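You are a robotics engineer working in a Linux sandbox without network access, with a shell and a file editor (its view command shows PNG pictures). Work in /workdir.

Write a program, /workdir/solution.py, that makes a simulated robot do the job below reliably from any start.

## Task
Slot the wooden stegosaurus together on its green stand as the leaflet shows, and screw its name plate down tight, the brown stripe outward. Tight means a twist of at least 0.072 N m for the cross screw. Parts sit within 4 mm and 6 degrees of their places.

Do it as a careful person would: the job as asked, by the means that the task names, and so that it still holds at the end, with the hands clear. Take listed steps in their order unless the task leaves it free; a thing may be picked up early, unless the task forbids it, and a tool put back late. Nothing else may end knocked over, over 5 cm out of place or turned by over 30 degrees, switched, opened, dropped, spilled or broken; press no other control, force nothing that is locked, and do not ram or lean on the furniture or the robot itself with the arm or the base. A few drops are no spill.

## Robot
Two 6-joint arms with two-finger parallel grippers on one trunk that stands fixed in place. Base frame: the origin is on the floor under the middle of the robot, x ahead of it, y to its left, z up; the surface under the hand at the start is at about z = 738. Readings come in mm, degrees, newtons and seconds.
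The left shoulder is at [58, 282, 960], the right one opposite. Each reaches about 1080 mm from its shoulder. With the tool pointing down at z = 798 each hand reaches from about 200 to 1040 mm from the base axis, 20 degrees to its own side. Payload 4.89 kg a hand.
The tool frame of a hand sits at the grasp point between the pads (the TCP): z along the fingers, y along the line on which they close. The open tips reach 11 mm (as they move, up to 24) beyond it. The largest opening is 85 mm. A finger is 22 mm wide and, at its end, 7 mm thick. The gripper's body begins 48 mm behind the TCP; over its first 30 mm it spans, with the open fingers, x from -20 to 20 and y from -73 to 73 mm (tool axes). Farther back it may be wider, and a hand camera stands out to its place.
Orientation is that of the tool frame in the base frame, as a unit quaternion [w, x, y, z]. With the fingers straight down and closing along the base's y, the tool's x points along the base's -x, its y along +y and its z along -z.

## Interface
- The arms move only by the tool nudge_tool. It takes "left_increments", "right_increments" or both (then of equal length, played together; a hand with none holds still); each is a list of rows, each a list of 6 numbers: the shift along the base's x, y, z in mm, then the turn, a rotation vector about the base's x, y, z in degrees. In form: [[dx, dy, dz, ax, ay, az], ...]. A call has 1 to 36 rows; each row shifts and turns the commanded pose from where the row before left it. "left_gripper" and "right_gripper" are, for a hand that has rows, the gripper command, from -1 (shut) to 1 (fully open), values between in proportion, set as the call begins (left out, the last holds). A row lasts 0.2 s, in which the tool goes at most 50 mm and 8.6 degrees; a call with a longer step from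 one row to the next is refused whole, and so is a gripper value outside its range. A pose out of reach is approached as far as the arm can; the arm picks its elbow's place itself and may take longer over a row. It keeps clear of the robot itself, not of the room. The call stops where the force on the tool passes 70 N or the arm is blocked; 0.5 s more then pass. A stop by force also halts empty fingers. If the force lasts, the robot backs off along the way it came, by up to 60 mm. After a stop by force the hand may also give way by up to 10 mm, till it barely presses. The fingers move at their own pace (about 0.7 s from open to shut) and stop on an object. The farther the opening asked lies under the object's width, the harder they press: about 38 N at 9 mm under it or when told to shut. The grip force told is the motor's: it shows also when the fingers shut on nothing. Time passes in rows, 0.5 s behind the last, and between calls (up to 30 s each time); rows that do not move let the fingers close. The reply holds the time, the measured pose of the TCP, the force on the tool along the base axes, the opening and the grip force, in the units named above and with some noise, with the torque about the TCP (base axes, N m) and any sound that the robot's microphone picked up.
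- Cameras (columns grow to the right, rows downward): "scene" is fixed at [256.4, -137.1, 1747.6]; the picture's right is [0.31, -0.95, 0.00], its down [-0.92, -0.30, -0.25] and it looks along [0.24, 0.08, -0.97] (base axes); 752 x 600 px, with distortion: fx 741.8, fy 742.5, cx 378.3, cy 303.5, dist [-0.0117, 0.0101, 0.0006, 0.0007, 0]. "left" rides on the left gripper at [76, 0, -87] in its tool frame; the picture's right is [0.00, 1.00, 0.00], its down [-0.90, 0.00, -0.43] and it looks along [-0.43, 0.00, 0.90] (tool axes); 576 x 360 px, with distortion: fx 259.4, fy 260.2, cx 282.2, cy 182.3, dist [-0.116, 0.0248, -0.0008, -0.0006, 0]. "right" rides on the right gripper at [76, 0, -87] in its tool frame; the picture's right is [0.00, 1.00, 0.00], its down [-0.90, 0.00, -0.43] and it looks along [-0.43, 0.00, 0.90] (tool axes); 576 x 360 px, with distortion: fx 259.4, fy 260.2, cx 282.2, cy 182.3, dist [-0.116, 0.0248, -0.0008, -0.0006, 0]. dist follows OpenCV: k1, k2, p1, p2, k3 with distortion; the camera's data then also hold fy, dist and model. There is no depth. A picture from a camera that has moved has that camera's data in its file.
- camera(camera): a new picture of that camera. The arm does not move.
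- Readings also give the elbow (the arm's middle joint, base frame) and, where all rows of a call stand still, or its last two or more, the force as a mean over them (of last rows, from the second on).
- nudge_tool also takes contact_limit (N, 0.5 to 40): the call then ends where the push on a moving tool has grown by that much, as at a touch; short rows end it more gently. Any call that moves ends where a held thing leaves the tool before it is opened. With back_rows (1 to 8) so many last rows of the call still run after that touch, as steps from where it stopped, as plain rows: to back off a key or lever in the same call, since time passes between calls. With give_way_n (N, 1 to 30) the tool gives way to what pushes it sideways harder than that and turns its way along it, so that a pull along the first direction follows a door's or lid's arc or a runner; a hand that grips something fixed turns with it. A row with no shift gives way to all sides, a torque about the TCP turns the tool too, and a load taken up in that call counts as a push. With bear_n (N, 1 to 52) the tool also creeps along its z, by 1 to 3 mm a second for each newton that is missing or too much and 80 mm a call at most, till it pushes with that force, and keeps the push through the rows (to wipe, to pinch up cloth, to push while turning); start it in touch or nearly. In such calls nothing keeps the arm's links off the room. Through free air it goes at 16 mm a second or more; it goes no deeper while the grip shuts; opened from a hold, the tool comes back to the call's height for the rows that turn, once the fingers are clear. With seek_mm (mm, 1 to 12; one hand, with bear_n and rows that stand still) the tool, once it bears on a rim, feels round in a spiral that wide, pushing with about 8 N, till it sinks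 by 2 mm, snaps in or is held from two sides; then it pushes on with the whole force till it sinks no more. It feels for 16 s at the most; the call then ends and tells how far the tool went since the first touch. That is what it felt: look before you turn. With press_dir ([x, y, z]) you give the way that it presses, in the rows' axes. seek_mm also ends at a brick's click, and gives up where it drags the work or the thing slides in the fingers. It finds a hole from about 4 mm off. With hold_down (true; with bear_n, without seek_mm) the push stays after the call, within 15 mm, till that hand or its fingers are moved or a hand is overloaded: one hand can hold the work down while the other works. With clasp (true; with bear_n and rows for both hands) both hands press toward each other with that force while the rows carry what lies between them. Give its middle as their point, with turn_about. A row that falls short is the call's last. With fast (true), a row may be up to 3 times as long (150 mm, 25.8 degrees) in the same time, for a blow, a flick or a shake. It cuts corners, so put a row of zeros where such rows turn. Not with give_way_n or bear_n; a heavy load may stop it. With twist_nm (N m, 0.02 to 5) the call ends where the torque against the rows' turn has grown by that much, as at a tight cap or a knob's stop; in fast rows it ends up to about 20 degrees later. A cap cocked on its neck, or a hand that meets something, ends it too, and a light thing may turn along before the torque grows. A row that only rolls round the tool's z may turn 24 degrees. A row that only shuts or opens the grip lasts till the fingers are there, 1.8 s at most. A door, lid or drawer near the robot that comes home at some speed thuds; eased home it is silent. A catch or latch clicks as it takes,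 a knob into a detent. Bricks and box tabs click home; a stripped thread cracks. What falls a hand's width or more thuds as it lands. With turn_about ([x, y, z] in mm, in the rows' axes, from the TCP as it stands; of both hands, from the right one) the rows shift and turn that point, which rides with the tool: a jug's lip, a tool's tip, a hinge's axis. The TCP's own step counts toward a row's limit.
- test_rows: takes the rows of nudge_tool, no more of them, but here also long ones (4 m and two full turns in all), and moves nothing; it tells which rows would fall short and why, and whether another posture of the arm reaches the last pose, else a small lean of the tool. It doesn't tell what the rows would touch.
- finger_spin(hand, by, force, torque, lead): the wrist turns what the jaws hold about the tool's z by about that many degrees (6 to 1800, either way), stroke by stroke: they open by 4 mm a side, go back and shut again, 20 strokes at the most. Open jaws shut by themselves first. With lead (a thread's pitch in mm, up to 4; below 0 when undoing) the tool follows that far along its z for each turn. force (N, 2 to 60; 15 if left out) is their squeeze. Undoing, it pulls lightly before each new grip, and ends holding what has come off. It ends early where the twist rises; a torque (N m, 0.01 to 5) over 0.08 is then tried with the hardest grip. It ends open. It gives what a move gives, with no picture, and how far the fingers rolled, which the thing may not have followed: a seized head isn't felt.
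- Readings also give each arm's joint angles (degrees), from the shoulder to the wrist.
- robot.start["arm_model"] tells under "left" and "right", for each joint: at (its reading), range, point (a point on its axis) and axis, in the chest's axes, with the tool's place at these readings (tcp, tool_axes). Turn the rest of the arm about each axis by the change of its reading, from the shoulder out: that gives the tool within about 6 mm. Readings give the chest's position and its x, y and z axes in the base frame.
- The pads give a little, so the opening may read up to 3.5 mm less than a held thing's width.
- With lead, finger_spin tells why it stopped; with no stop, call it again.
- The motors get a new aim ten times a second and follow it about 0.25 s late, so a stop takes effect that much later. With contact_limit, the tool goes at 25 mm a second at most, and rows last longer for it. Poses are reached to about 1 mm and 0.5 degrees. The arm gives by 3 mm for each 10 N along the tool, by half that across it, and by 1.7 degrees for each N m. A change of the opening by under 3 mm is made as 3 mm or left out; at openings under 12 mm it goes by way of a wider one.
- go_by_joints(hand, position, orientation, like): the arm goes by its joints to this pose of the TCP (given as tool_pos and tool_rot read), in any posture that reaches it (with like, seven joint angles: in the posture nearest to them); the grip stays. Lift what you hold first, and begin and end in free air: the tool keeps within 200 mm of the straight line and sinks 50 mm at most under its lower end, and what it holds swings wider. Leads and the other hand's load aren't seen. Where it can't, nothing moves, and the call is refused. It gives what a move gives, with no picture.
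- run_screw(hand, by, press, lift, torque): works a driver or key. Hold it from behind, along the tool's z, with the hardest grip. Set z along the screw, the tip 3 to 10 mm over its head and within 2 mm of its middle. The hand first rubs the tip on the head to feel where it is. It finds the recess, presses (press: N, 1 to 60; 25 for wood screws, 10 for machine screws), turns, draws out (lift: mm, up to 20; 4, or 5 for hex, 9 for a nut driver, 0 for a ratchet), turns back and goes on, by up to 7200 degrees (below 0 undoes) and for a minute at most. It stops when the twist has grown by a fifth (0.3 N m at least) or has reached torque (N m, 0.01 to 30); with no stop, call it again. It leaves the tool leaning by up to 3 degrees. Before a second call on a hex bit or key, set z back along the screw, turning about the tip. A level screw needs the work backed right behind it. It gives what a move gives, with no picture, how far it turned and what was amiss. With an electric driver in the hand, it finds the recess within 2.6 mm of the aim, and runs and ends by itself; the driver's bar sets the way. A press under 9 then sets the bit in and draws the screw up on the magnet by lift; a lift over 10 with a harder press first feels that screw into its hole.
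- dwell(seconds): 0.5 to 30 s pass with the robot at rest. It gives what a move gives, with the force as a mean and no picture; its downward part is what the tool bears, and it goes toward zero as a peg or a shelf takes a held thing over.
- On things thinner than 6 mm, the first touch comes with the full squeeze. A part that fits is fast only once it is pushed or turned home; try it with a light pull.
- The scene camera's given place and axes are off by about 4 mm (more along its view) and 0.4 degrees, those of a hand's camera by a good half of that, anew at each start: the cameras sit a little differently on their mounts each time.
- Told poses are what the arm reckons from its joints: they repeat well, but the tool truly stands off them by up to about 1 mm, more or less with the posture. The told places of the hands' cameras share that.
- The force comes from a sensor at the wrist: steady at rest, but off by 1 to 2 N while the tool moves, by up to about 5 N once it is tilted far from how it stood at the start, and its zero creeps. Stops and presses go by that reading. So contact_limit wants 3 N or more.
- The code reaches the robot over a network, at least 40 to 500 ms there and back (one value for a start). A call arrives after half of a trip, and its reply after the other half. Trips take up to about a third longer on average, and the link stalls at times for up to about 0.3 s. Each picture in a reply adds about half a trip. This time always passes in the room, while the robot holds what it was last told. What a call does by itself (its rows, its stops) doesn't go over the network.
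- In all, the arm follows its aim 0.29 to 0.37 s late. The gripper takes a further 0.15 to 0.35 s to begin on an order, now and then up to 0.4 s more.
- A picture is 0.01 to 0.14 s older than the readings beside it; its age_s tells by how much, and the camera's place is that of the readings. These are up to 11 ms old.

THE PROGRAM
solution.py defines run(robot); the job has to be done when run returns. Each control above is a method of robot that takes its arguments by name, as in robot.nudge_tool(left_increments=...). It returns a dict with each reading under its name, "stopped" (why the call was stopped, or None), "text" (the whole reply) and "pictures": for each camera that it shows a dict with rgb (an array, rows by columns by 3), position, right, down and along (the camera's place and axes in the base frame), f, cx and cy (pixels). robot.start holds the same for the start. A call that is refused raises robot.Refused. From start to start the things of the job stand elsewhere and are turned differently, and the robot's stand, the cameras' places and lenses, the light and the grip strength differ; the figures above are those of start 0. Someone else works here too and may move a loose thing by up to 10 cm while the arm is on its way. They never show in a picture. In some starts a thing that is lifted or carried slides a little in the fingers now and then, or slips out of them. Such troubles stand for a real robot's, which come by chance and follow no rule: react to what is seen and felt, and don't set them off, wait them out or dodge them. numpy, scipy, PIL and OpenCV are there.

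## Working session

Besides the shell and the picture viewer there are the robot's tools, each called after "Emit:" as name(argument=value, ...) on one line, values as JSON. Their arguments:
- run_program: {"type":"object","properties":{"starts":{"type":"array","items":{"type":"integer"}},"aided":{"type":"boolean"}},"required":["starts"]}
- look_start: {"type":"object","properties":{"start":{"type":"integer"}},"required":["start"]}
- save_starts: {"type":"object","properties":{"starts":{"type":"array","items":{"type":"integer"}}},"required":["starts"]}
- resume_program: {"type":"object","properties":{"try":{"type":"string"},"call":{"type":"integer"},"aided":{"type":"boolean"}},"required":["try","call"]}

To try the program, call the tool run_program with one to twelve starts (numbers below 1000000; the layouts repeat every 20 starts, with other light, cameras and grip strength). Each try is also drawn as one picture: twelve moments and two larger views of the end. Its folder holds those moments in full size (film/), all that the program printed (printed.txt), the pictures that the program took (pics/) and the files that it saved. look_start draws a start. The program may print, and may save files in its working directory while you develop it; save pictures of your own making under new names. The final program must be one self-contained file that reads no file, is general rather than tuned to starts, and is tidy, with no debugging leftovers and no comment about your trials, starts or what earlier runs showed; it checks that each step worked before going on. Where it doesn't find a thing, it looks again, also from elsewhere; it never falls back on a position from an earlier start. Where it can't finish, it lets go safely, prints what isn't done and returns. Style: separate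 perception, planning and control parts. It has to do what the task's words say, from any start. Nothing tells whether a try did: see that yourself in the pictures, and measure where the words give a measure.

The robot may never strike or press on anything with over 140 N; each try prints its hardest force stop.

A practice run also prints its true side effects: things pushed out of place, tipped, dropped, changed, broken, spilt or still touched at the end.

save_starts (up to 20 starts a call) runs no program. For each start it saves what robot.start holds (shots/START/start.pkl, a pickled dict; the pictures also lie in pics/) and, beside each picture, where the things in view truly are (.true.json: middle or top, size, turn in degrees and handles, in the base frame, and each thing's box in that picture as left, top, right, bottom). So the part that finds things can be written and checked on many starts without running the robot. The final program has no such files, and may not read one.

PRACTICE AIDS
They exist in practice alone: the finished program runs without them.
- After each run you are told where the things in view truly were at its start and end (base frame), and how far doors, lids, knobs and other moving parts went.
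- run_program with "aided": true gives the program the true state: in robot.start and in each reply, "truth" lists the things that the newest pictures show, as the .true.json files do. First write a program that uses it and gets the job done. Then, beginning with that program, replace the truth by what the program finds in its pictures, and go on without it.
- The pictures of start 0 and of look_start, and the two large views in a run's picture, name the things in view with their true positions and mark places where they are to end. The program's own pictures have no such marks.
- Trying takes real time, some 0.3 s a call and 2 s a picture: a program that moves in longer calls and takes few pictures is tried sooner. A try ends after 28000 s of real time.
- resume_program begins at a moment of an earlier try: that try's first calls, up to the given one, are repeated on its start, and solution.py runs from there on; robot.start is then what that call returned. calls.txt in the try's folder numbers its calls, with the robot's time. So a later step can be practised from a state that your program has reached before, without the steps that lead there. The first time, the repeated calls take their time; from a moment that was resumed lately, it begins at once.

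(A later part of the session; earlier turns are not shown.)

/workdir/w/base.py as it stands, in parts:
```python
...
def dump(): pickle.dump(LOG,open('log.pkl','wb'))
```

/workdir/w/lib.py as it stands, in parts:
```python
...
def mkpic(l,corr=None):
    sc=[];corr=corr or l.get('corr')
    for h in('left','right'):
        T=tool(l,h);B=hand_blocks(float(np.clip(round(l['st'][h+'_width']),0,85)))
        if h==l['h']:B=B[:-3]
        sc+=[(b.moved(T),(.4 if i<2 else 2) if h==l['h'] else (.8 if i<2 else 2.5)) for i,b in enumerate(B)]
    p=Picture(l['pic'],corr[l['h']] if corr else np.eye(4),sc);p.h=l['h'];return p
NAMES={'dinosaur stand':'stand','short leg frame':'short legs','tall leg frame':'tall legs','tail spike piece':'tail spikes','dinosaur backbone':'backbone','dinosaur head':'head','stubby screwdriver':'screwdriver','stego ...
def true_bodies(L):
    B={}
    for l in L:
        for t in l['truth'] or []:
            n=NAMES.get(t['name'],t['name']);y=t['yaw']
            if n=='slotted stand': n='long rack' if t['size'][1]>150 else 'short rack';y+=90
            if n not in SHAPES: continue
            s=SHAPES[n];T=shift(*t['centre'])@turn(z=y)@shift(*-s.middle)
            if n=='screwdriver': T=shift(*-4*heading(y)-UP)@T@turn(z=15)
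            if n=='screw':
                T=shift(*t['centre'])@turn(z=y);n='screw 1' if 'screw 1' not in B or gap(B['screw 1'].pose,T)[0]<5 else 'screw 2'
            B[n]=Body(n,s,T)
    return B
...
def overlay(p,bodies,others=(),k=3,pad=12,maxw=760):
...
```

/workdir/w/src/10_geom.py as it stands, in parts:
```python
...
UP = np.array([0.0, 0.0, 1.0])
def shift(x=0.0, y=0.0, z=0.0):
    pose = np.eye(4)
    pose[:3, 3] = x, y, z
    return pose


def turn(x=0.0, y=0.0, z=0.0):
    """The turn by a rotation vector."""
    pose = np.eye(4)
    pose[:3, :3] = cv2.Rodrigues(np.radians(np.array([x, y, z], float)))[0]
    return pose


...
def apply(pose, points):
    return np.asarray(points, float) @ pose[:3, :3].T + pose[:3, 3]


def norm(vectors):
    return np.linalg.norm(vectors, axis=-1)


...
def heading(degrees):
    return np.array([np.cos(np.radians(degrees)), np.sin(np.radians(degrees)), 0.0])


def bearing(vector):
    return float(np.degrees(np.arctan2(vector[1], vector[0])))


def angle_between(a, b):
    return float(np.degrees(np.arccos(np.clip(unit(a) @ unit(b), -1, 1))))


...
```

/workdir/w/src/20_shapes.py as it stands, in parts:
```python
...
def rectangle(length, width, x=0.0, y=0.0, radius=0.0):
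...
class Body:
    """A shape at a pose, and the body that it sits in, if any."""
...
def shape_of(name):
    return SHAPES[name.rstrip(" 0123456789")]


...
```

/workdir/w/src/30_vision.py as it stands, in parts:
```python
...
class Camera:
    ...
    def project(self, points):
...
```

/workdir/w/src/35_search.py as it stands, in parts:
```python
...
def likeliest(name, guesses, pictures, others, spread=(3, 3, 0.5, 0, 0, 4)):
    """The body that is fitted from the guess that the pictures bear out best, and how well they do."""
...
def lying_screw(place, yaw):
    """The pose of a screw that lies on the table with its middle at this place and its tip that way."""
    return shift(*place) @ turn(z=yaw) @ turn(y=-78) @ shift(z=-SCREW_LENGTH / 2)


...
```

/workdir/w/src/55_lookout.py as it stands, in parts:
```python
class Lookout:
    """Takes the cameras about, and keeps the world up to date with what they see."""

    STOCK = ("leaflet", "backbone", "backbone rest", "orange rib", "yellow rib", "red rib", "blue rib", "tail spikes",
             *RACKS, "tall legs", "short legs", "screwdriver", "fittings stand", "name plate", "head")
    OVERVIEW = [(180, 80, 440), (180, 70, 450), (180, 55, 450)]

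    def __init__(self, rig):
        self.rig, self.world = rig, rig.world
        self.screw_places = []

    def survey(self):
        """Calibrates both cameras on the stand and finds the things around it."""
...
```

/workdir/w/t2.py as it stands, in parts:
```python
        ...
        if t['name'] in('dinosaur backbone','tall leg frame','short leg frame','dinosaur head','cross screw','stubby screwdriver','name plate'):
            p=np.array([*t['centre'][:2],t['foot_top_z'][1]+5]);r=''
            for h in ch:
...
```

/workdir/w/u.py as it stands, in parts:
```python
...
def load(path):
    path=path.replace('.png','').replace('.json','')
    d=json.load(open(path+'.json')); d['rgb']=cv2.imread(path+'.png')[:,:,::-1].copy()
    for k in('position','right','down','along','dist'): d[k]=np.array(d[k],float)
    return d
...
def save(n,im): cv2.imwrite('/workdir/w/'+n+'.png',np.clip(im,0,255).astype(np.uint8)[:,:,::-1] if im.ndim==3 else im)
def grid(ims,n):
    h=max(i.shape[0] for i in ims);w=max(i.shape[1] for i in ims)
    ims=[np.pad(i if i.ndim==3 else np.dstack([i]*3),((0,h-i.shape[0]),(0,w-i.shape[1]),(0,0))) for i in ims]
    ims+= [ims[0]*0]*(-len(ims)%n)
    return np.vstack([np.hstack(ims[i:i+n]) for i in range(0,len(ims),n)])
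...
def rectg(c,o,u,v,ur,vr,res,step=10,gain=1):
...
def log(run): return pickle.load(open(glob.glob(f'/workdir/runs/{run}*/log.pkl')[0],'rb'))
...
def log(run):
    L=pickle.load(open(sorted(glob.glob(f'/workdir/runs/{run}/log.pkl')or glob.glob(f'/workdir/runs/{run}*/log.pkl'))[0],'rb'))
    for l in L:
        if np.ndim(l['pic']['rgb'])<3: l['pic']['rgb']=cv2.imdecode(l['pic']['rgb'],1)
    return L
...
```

```bash
cd /workdir/w; cat > t13.py <<'E'
from lib import *
ims=[];D=[]
for s in (20,21,22,25,26,27,32):
    L=log('015_start%d'%s);G={}
    for l in L:
        if 'place' in l: G.setdefault(tuple(l['place']),[]).append(l)
    for pl,ls in G.items():
        tr=[t for l in ls for t in l['truth'] if t['name']=='cross screw' and norm(np.array(t['centre'])-pl)<12]
        D.append((s,np.array(pl),ls,tr[0] if tr else None)); print(s,np.array(pl),len(ls),tr and (tr[0]['centre'],tr[0]['yaw']))
        if tr:
            for l in ls:
                p=mkpic(l);c=np.int32(p.project(np.array(tr[0]['centre'])));im=np.pad(np.clip(p.rgb,0,255).astype(np.uint8),((40,40),(40,40),(0,0)))[c[1]+10:c[1]+70,c[0]+10:c[0]+70]
                ims.append(cv2.resize(im,None,fx=3.5,fy=3.5,interpolation=cv2.INTER_CUBIC))
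            ims+=[ims[0]*0]*(3-len(ls))
save('a',grid(ims,9));pickle.dump(D,open('screws.pkl','wb'))
E
python t13.py; free -m; cat /sys/fs/cgroup/memory.max
```

```text
20 [326.7   -5.83 750.68] 3 ([325.0, -3.0, 751.0], 136.0)
20 [325.2  -95.83 750.68] 3 ([322.0, -94.0, 751.0], -156.0)
20 [ 838.2  -548.83  750.68] 3 []
20 [281.7  -49.33 750.68] 3 []
20 [ 590.7  -227.83  750.68] 3 []
20 [ 458.7  -272.83  750.68] 3 []
21 [630.72  86.69 737.68] 3 ([631.0, 89.0, 738.0], 32.0)
21 [750.72  34.19 737.68] 3 ([750.0, 36.0, 738.0], 136.0)
21 [ 564.72 -366.31  737.68] 3 []
21 [ 642.72 -108.31  737.68] 3 []
21 [443.22  65.69 737.68] 3 []
21 [480.72 -78.31 737.68] 3 []
25 [734.12  33.11 753.41] 3 ([733.0, 35.0, 753.0], 103.0)
25 [552.62  15.11 753.41] 3 ([553.0, 10.0, 753.0], -123.0)
25 [ 510.62 -131.89  753.41] 3 []
25 [ 626.12 -103.39  753.41] 3 []
25 [312.62  87.11 753.41] 3 []
25 [629.12 -77.89 753.41] 3 []
26 [ 538.92 -258.33  737.89] 3 ([536.0, -257.0, 736.0], 137.0)
26 [ 466.92 -235.83  737.89] 3 ([467.0, -234.0, 736.0], 23.0)
26 [423.42  50.67 737.89] 3 []
26 [ 582.42 -193.83  737.89] 3 []
26 [436.92  64.17 737.89] 3 []
27 [ 376.04 -462.97  750.46] 3 ([375.0, -464.0, 751.0], -158.0)
27 [352.04 -44.47 750.46] 3 ([349.0, -42.0, 751.0], -153.0)
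27 [548.54 249.53 750.46] 3 []
27 [617.54 -39.97 750.46] 3 []
27 [ 188.54 -296.47  750.46] 3 []
27 [ 328.04 -558.97  750.46] 3 []
32 [ 700.68 -112.67  749.96] 3 ([700.0, -110.0, 750.0], 58.0)
32 [ 603.18 -276.17  749.96] 3 ([602.0, -278.0, 749.0], -165.0)
32 [ 786.18 -384.17  749.96] 3 []
32 [598.68  85.33 749.96] 3 []
32 [610.68   8.83 749.96] 3 []
32 [ 634.68 -394.67  749.96] 3 []
               total        used        free      shared  buff/cache   available
Mem:            3984         407        3314          13         482        3576
Swap:              0           0           0cat: /sys/fs/cgroup/memory.max: No such file or directory
```

View /workdir/w/a.png

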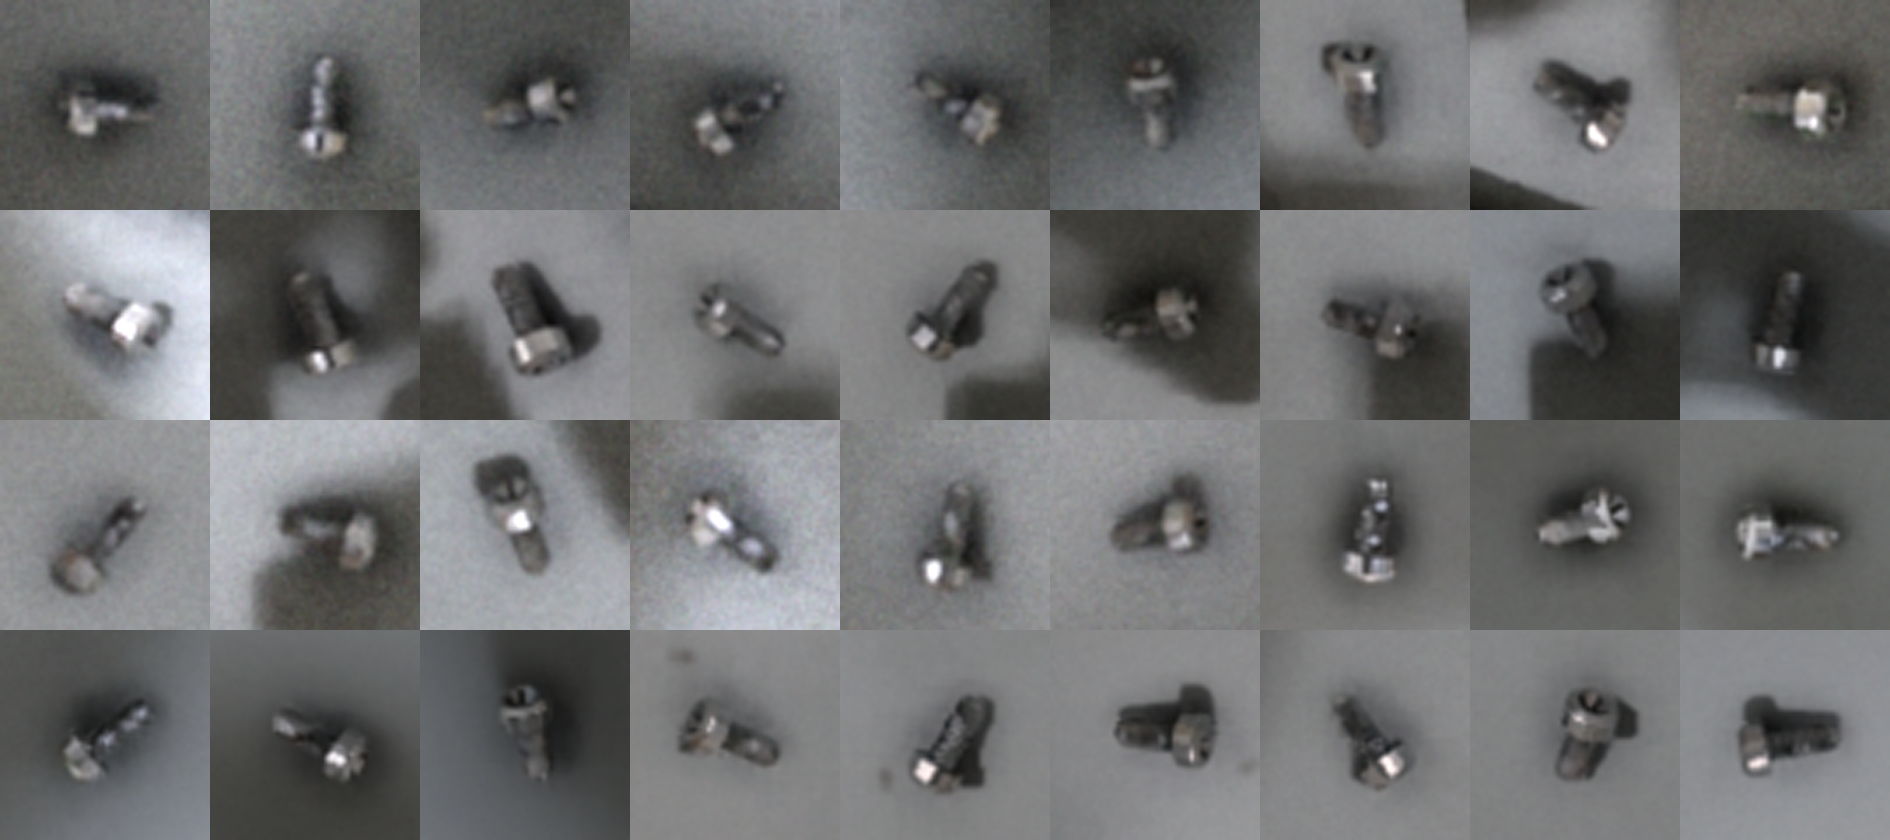

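```bash
cd /workdir/w; cat > t14.py <<'E'
from lib import *
import time
ims=[];D=pickle.load(open('screws.pkl','rb'));neg=[]
for s,pl,ls,tr in D:
    P=[mkpic(l) for l in ls];oth=[Body(n,shape_of(n),T) for n,T in ls[0]['bodies'].items()]
    t=time.time()
    R=[likeliest('screw 1',[lying_screw(pl,y)],P,oth,(2,2,.3,0,0,10)) for y in range(0,360,30)]
    b,sc=max(R,key=lambda r:r[1])
    if not tr: neg.append(round(sc,2));continue
    y0=bearing(-b.pose[:3,2]);sec=max([r[1] for r in R if r[0] and angle_between(r[0].pose[:3,2],b.pose[:3,2])>12])
    print(s,b.middle-tr['centre'],'yaw %.0f'%y0,tr['yaw'],'%.2f second %.2f'%(sc,sec),'%.1fs'%(time.time()-t))
    ims+=[cv2.resize(overlay(p,[b],oth,k=5,pad=8),(200,200)) for p in P]
print(neg);save('a',grid(ims,9))
E
python t14.py
```

```text
20 [-0.1   0.73 -0.32] yaw 89 136.0 0.32 second 0.30 0.6s
20 [ 0.27  0.34 -0.34] yaw 151 -156.0 0.33 second 0.25 0.7s
21 [ 0.16  0.23 -0.28] yaw 85 32.0 0.31 second 0.22 0.7s
21 [ 1.8  -0.42 -0.3 ] yaw 87 136.0 0.32 second 0.30 0.6s
25 [1.03 1.31 0.37] yaw 52 103.0 0.46 second 0.24 0.6s
25 [0.76 0.65 0.38] yaw -68 -123.0 0.43 second 0.27 0.6s
26 [ 0.71 -0.33  1.9 ] yaw 138 137.0 0.40 second 0.21 0.6s
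26 [ 0.59 -0.53  1.92] yaw 78 23.0 0.37 second 0.24 0.6s
27 [-0.04  0.69 -0.47] yaw -152 -158.0 0.33 second 0.27 0.6s
27 [-0.14  0.03 -0.57] yaw 151 -153.0 0.40 second 0.24 0.6s
32 [ 0.21 -0.85 -0.01] yaw 59 58.0 0.52 second 0.31 0.6s
32 [ 0.06 -0.1   0.96] yaw -115 -165.0 0.50 second 0.26 0.6s
[0.16, 0.2, 0.19, 0.13, 0.16, 0.17, 0.16, 0.2, 0.15, 0.15, 0.15, 0.17, 0.14, 0.15, 0.17, 0.2, 0.19, 0.27, 0.14, 0.16, 0.22, 0.16, 0.14]
```

View /workdir/w/a.png

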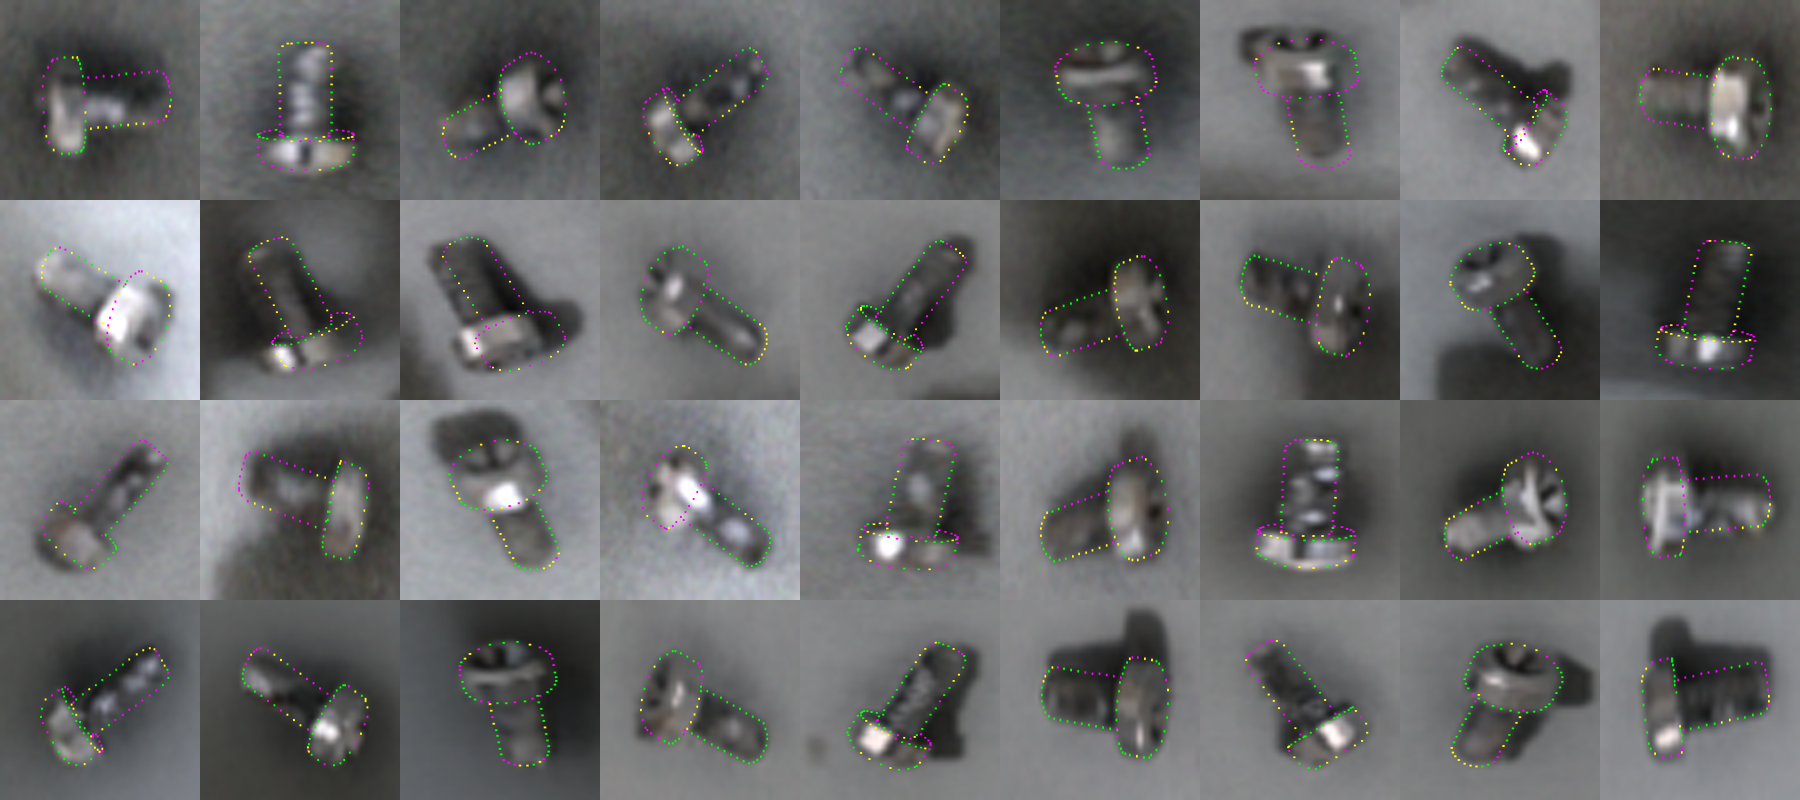

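View /workdir/runs/015_start20/film.png

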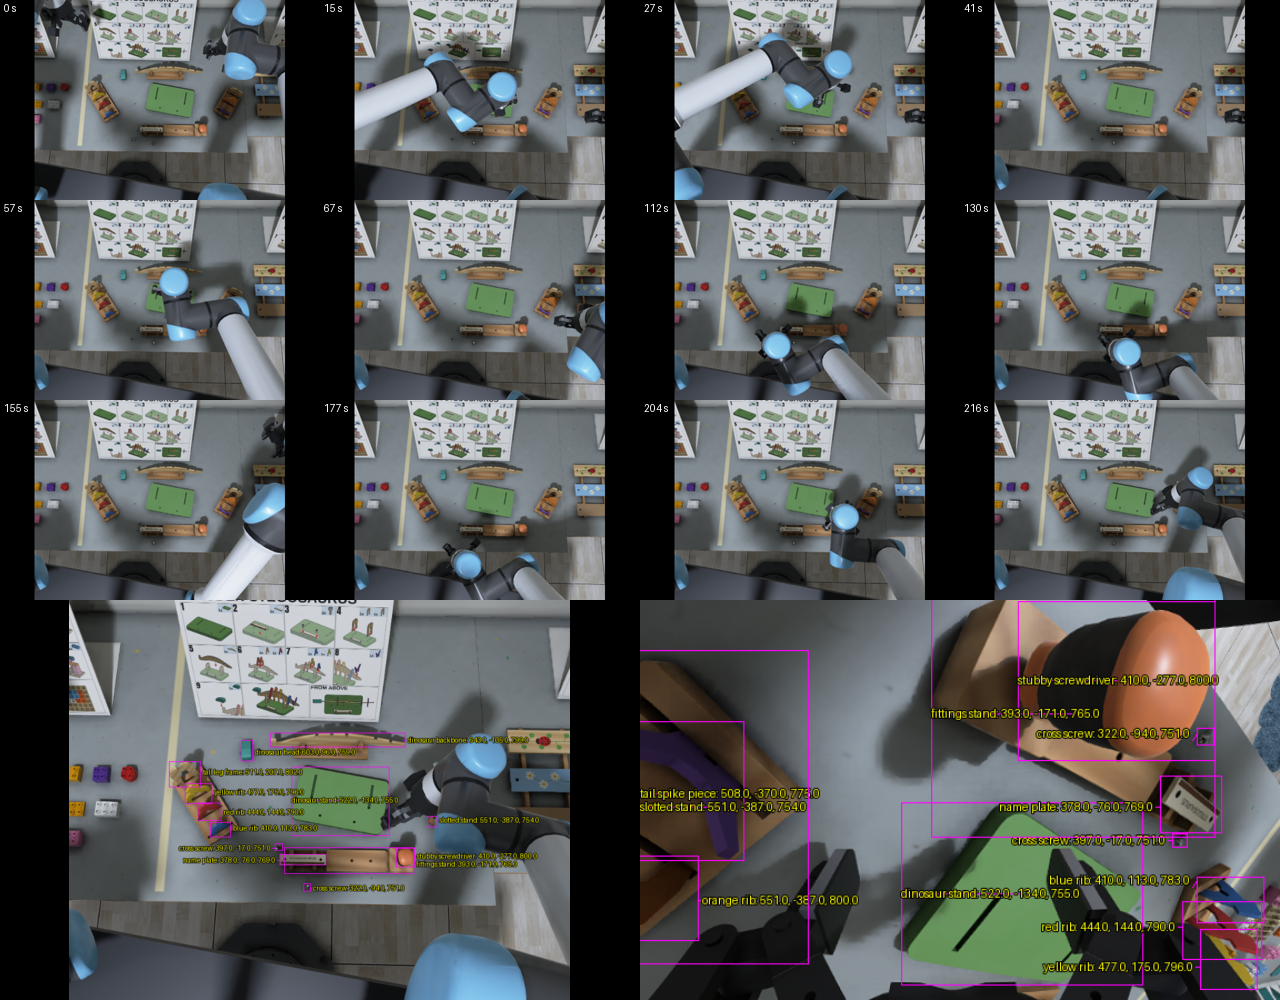

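```bash
cd /workdir/w; grep -h calibrated ../runs/015*/out.txt | cut -c1-150; cat > t15.py <<'E'
from lib import *
import json
ims=[]
for s in range(20):
    T={}
    def add(d):
        for t in d:
            if 'centre' in t: T[t['name']+str(np.round(np.array(t['centre'][:2])/40) if t['name'] in('cross screw','slotted stand') else '')]=t
    for f in glob.glob(f'/workdir/shots/{s}/pics/*.true.json'):
        d=json.load(open(f)); add(d if isinstance(d,list) else d.get('things',d))
    if s!=3:
      for r in glob.glob(f'/workdir/runs/01[45]_start{s+20}/log.pkl'):
        for l in pickle.load(open(r,'rb'))[:20]: add(l['truth'] or [])
    im=np.full((270,380,3),255,np.uint8)
    def px(p): return np.int32(np.c_[190-np.array(p)[...,1]/4.5,290-np.array(p)[...,0]/4.5])
    for n,t in T.items():
        sz=t['size'];q=apply(shift(*t['centre'])@turn(z=t['yaw']),np.c_[rectangle(*(sz[:2] if 'driver' not in n else (34,34))),np.zeros(4)])
        own=any(k in n for k in('dinosaur','rib','leg f','tail','cross s','name p','stubby','slotted','fittings','backbone','stego'))
        h=t['foot_top_z'][1]-T['dinosaur stand']['foot_top_z'][0]
        cv2.polylines(im,[px(q)],True,(0,130,0) if own else (255,0,0),1)
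        if not own and h>45: cv2.putText(im,'%d'%h,tuple(px(t['centre'])[0]-(10,0)),0,.35,(0,0,255))
        if not own and s==1 or h>45 and not own and s<3: print(n,sz,h)
    cv2.putText(im,str(s),(4,16),0,.55,(0,0,0),2);ims.append(im)
save('a',grid(ims,5))
E
python t15.py
```

```text
  26.6 c15 p6 calibrated [522.23 -133.83 763.42 | 0.00 0.00 -90.96] [-0.70 -0.33 -1.48 | -0.18 -0.08 0.21] [0.71 0.63 0.71 0.71 0.61 0.77]
  61.8 c36 p16 calibrated [522.70 -133.83 763.38 | 0.00 0.00 -90.83] [-1.09 -2.17 -5.97 | -0.32 0.26 -0.03] [0.64 0.54 0.62 0.57 0.52 0.61]
  25.9 c15 p6 calibrated [544.68 63.31 750.23 | 0.00 0.00 -82.89] [-2.83 -2.48 -5.50 | -0.30 0.15 0.01] [0.67 0.59 0.61 0.62 0.61 0.67]
  58.9 c36 p16 calibrated [544.72 63.69 750.38 | 0.00 0.00 -82.83] [1.89 0.36 -0.19 | -0.07 0.26 0.19] [0.66 0.56 0.67 0.59 0.59 0.63]
  29.2 c15 p6 calibrated [470.66 -174.87 752.60 | 0.00 0.00 -86.04] [1.34 1.85 1.40 | -0.19 0.06 -0.05] [0.8  0.71 0.8  0.67 0.69 0.75]
  69.4 c36 p16 calibrated [469.98 -174.40 751.09 | 0.00 0.00 -85.95] [-1.02 0.56 -3.02 | -0.10 0.05 -0.12] [0.76 0.67 0.73 0.63 0.71 0.73]
  26.2 c15 p6 calibrated [734.77 -123.48 765.95 | 0.00 0.00 -70.49] [-1.67 1.07 -3.18 | -0.10 -0.25 -0.13] [0.71 0.61 0.66 0.66 0.59 0.63]
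  63.0 c36 p16 calibrated [733.62 -124.89 766.11 | 0.00 0.00 -70.52] [1.85 1.53 1.31 | -0.16 0.08 -0.14] [0.7  0.53 0.61 0.62 0.57 0.64]
  30.4 c15 p6 calibrated [438.92 -72.60 746.85 | 0.00 0.00 -85.70] [1.64 -0.41 -3.15 | -0.11 0.18 0.02] [0.59 0.55 0.59 0.58 0.56 0.65]
  71.8 c36 p16 calibrated [439.42 -72.83 750.59 | 0.00 0.00 -85.54] [-1.38 0.03 3.46 | 0.25 0.01 0.19] [0.63 0.56 0.67 0.55 0.64 0.61]
  27.1 c15 p6 calibrated [525.15 -179.14 763.00 | 0.00 0.00 -102.30] [-0.61 -1.48 0.67 | -0.19 0.04 -0.15] [0.67 0.52 0.56 0.61 0.51 0.65]
  65.9 c36 p16 calibrated [525.54 -179.97 763.16 | 0.00 0.00 -102.05] [-0.48 -0.61 -5.46 | 0.06 0.26 0.02] [0.69 0.65 0.69 0.69 0.64 0.66]
  24.4 c15 p6 calibrated [696.23 -62.10 758.70 | 0.00 0.00 89.83] [-1.66 0.57 -3.02 | 0.08 0.03 0.08] [0.73 0.64 0.72 0.72 0.64 0.73]
  58.1 c36 p16 calibrated [697.23 -62.62 758.84 | 0.00 0.00 89.71] [-1.62 -2.01 -1.08 | -0.01 0.20 0.08] [0.58 0.47 0.58 0.51 0.54 0.55]
  27.3 c15 p6 calibrated [719.75 33.27 762.68 | 0.00 0.00 -87.99] [-3.02 -0.36 1.83 | -0.07 -0.23 0.11] [0.6  0.51 0.6  0.56 0.54 0.63]
  63.0 c36 p16 calibrated [719.68 33.83 762.66 | 0.00 0.00 -87.91] [-1.61 -1.66 -1.95 | -0.25 0.33 -0.01] [0.64 0.61 0.69 0.69 0.63 0.67]
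red round brick [32.0, 32.0, 23.0] 24.0
white two-by-three brick [48.0, 32.0, 23.0] 24.0
purple two-by-two brick [32.0, 32.0, 23.0] 36.0
corrugated card [165.0, 54.0, 4.0] 16.0
daisy blotter [165.0, 54.0, 3.0] 15.0
```

View /workdir/w/a.png

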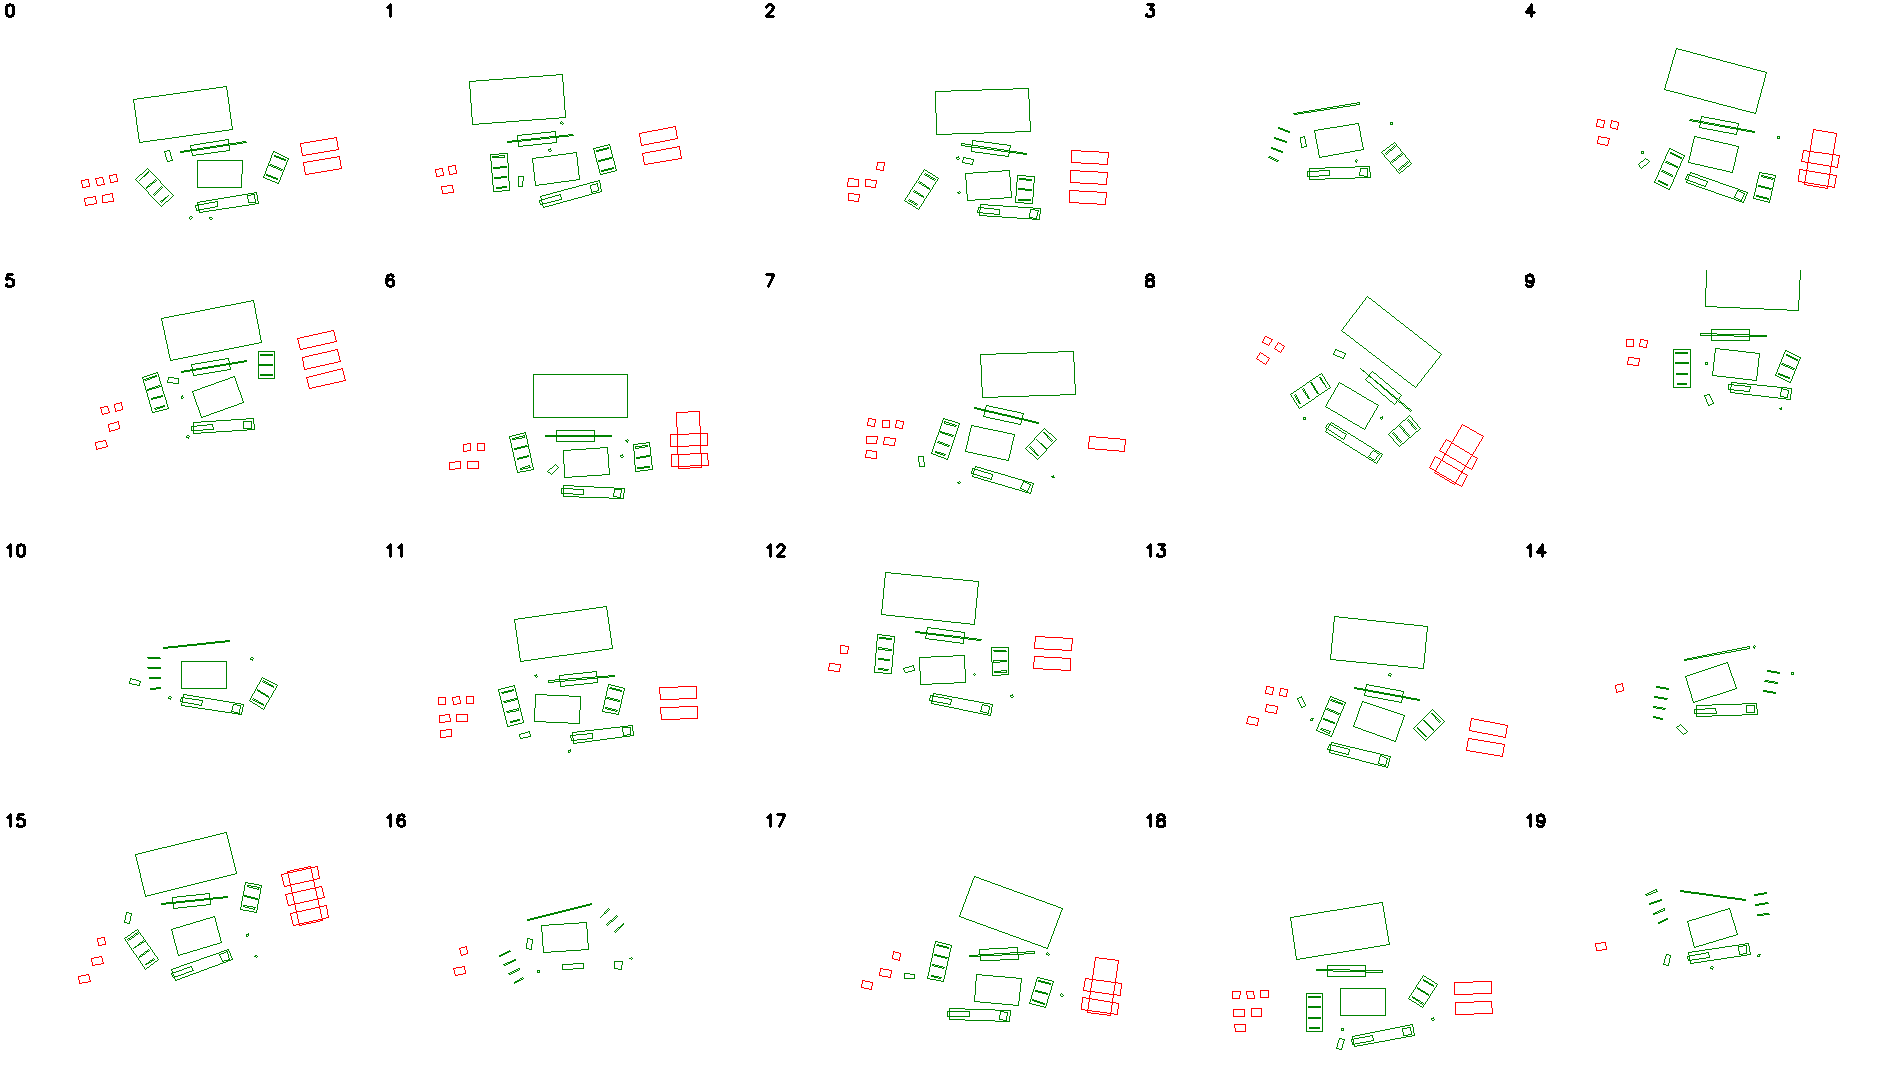

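```bash
cd /workdir/w; cat > t16.py <<'E'
from lib import *
ims=[]
for r in sorted(glob.glob('/workdir/runs/01[45]_start*/log.pkl'),key=lambda r:r[-10:]):
    r=r.split('/')[-2]
    if r=='015_start21':continue
    L=log(r);B=true_bodies(L[:20]);S=B['stand'].pose;a=bearing(B['leaflet'].pose[:3,1]) if 'leaflet' in B else 0
    o=S[:3,3]-16*UP;I=[]
    for l in (L[0],L[10]):
        c={k:np.array(v) for k,v in l['pic'].items()};I.append(rectg(c,o,heading(a-90),heading(a),(-750,750),(-300,500),2.4,200))
    ims.append(I[0] if mkpic(L[0]).pose[0,1]<0 else I[1]);cv2.putText(ims[-1],r[-2:],(40,30),0,.7,(255,0,0),2)
save('a',grid(ims,3))
E
python t16.py
```

```text
(no output)
```

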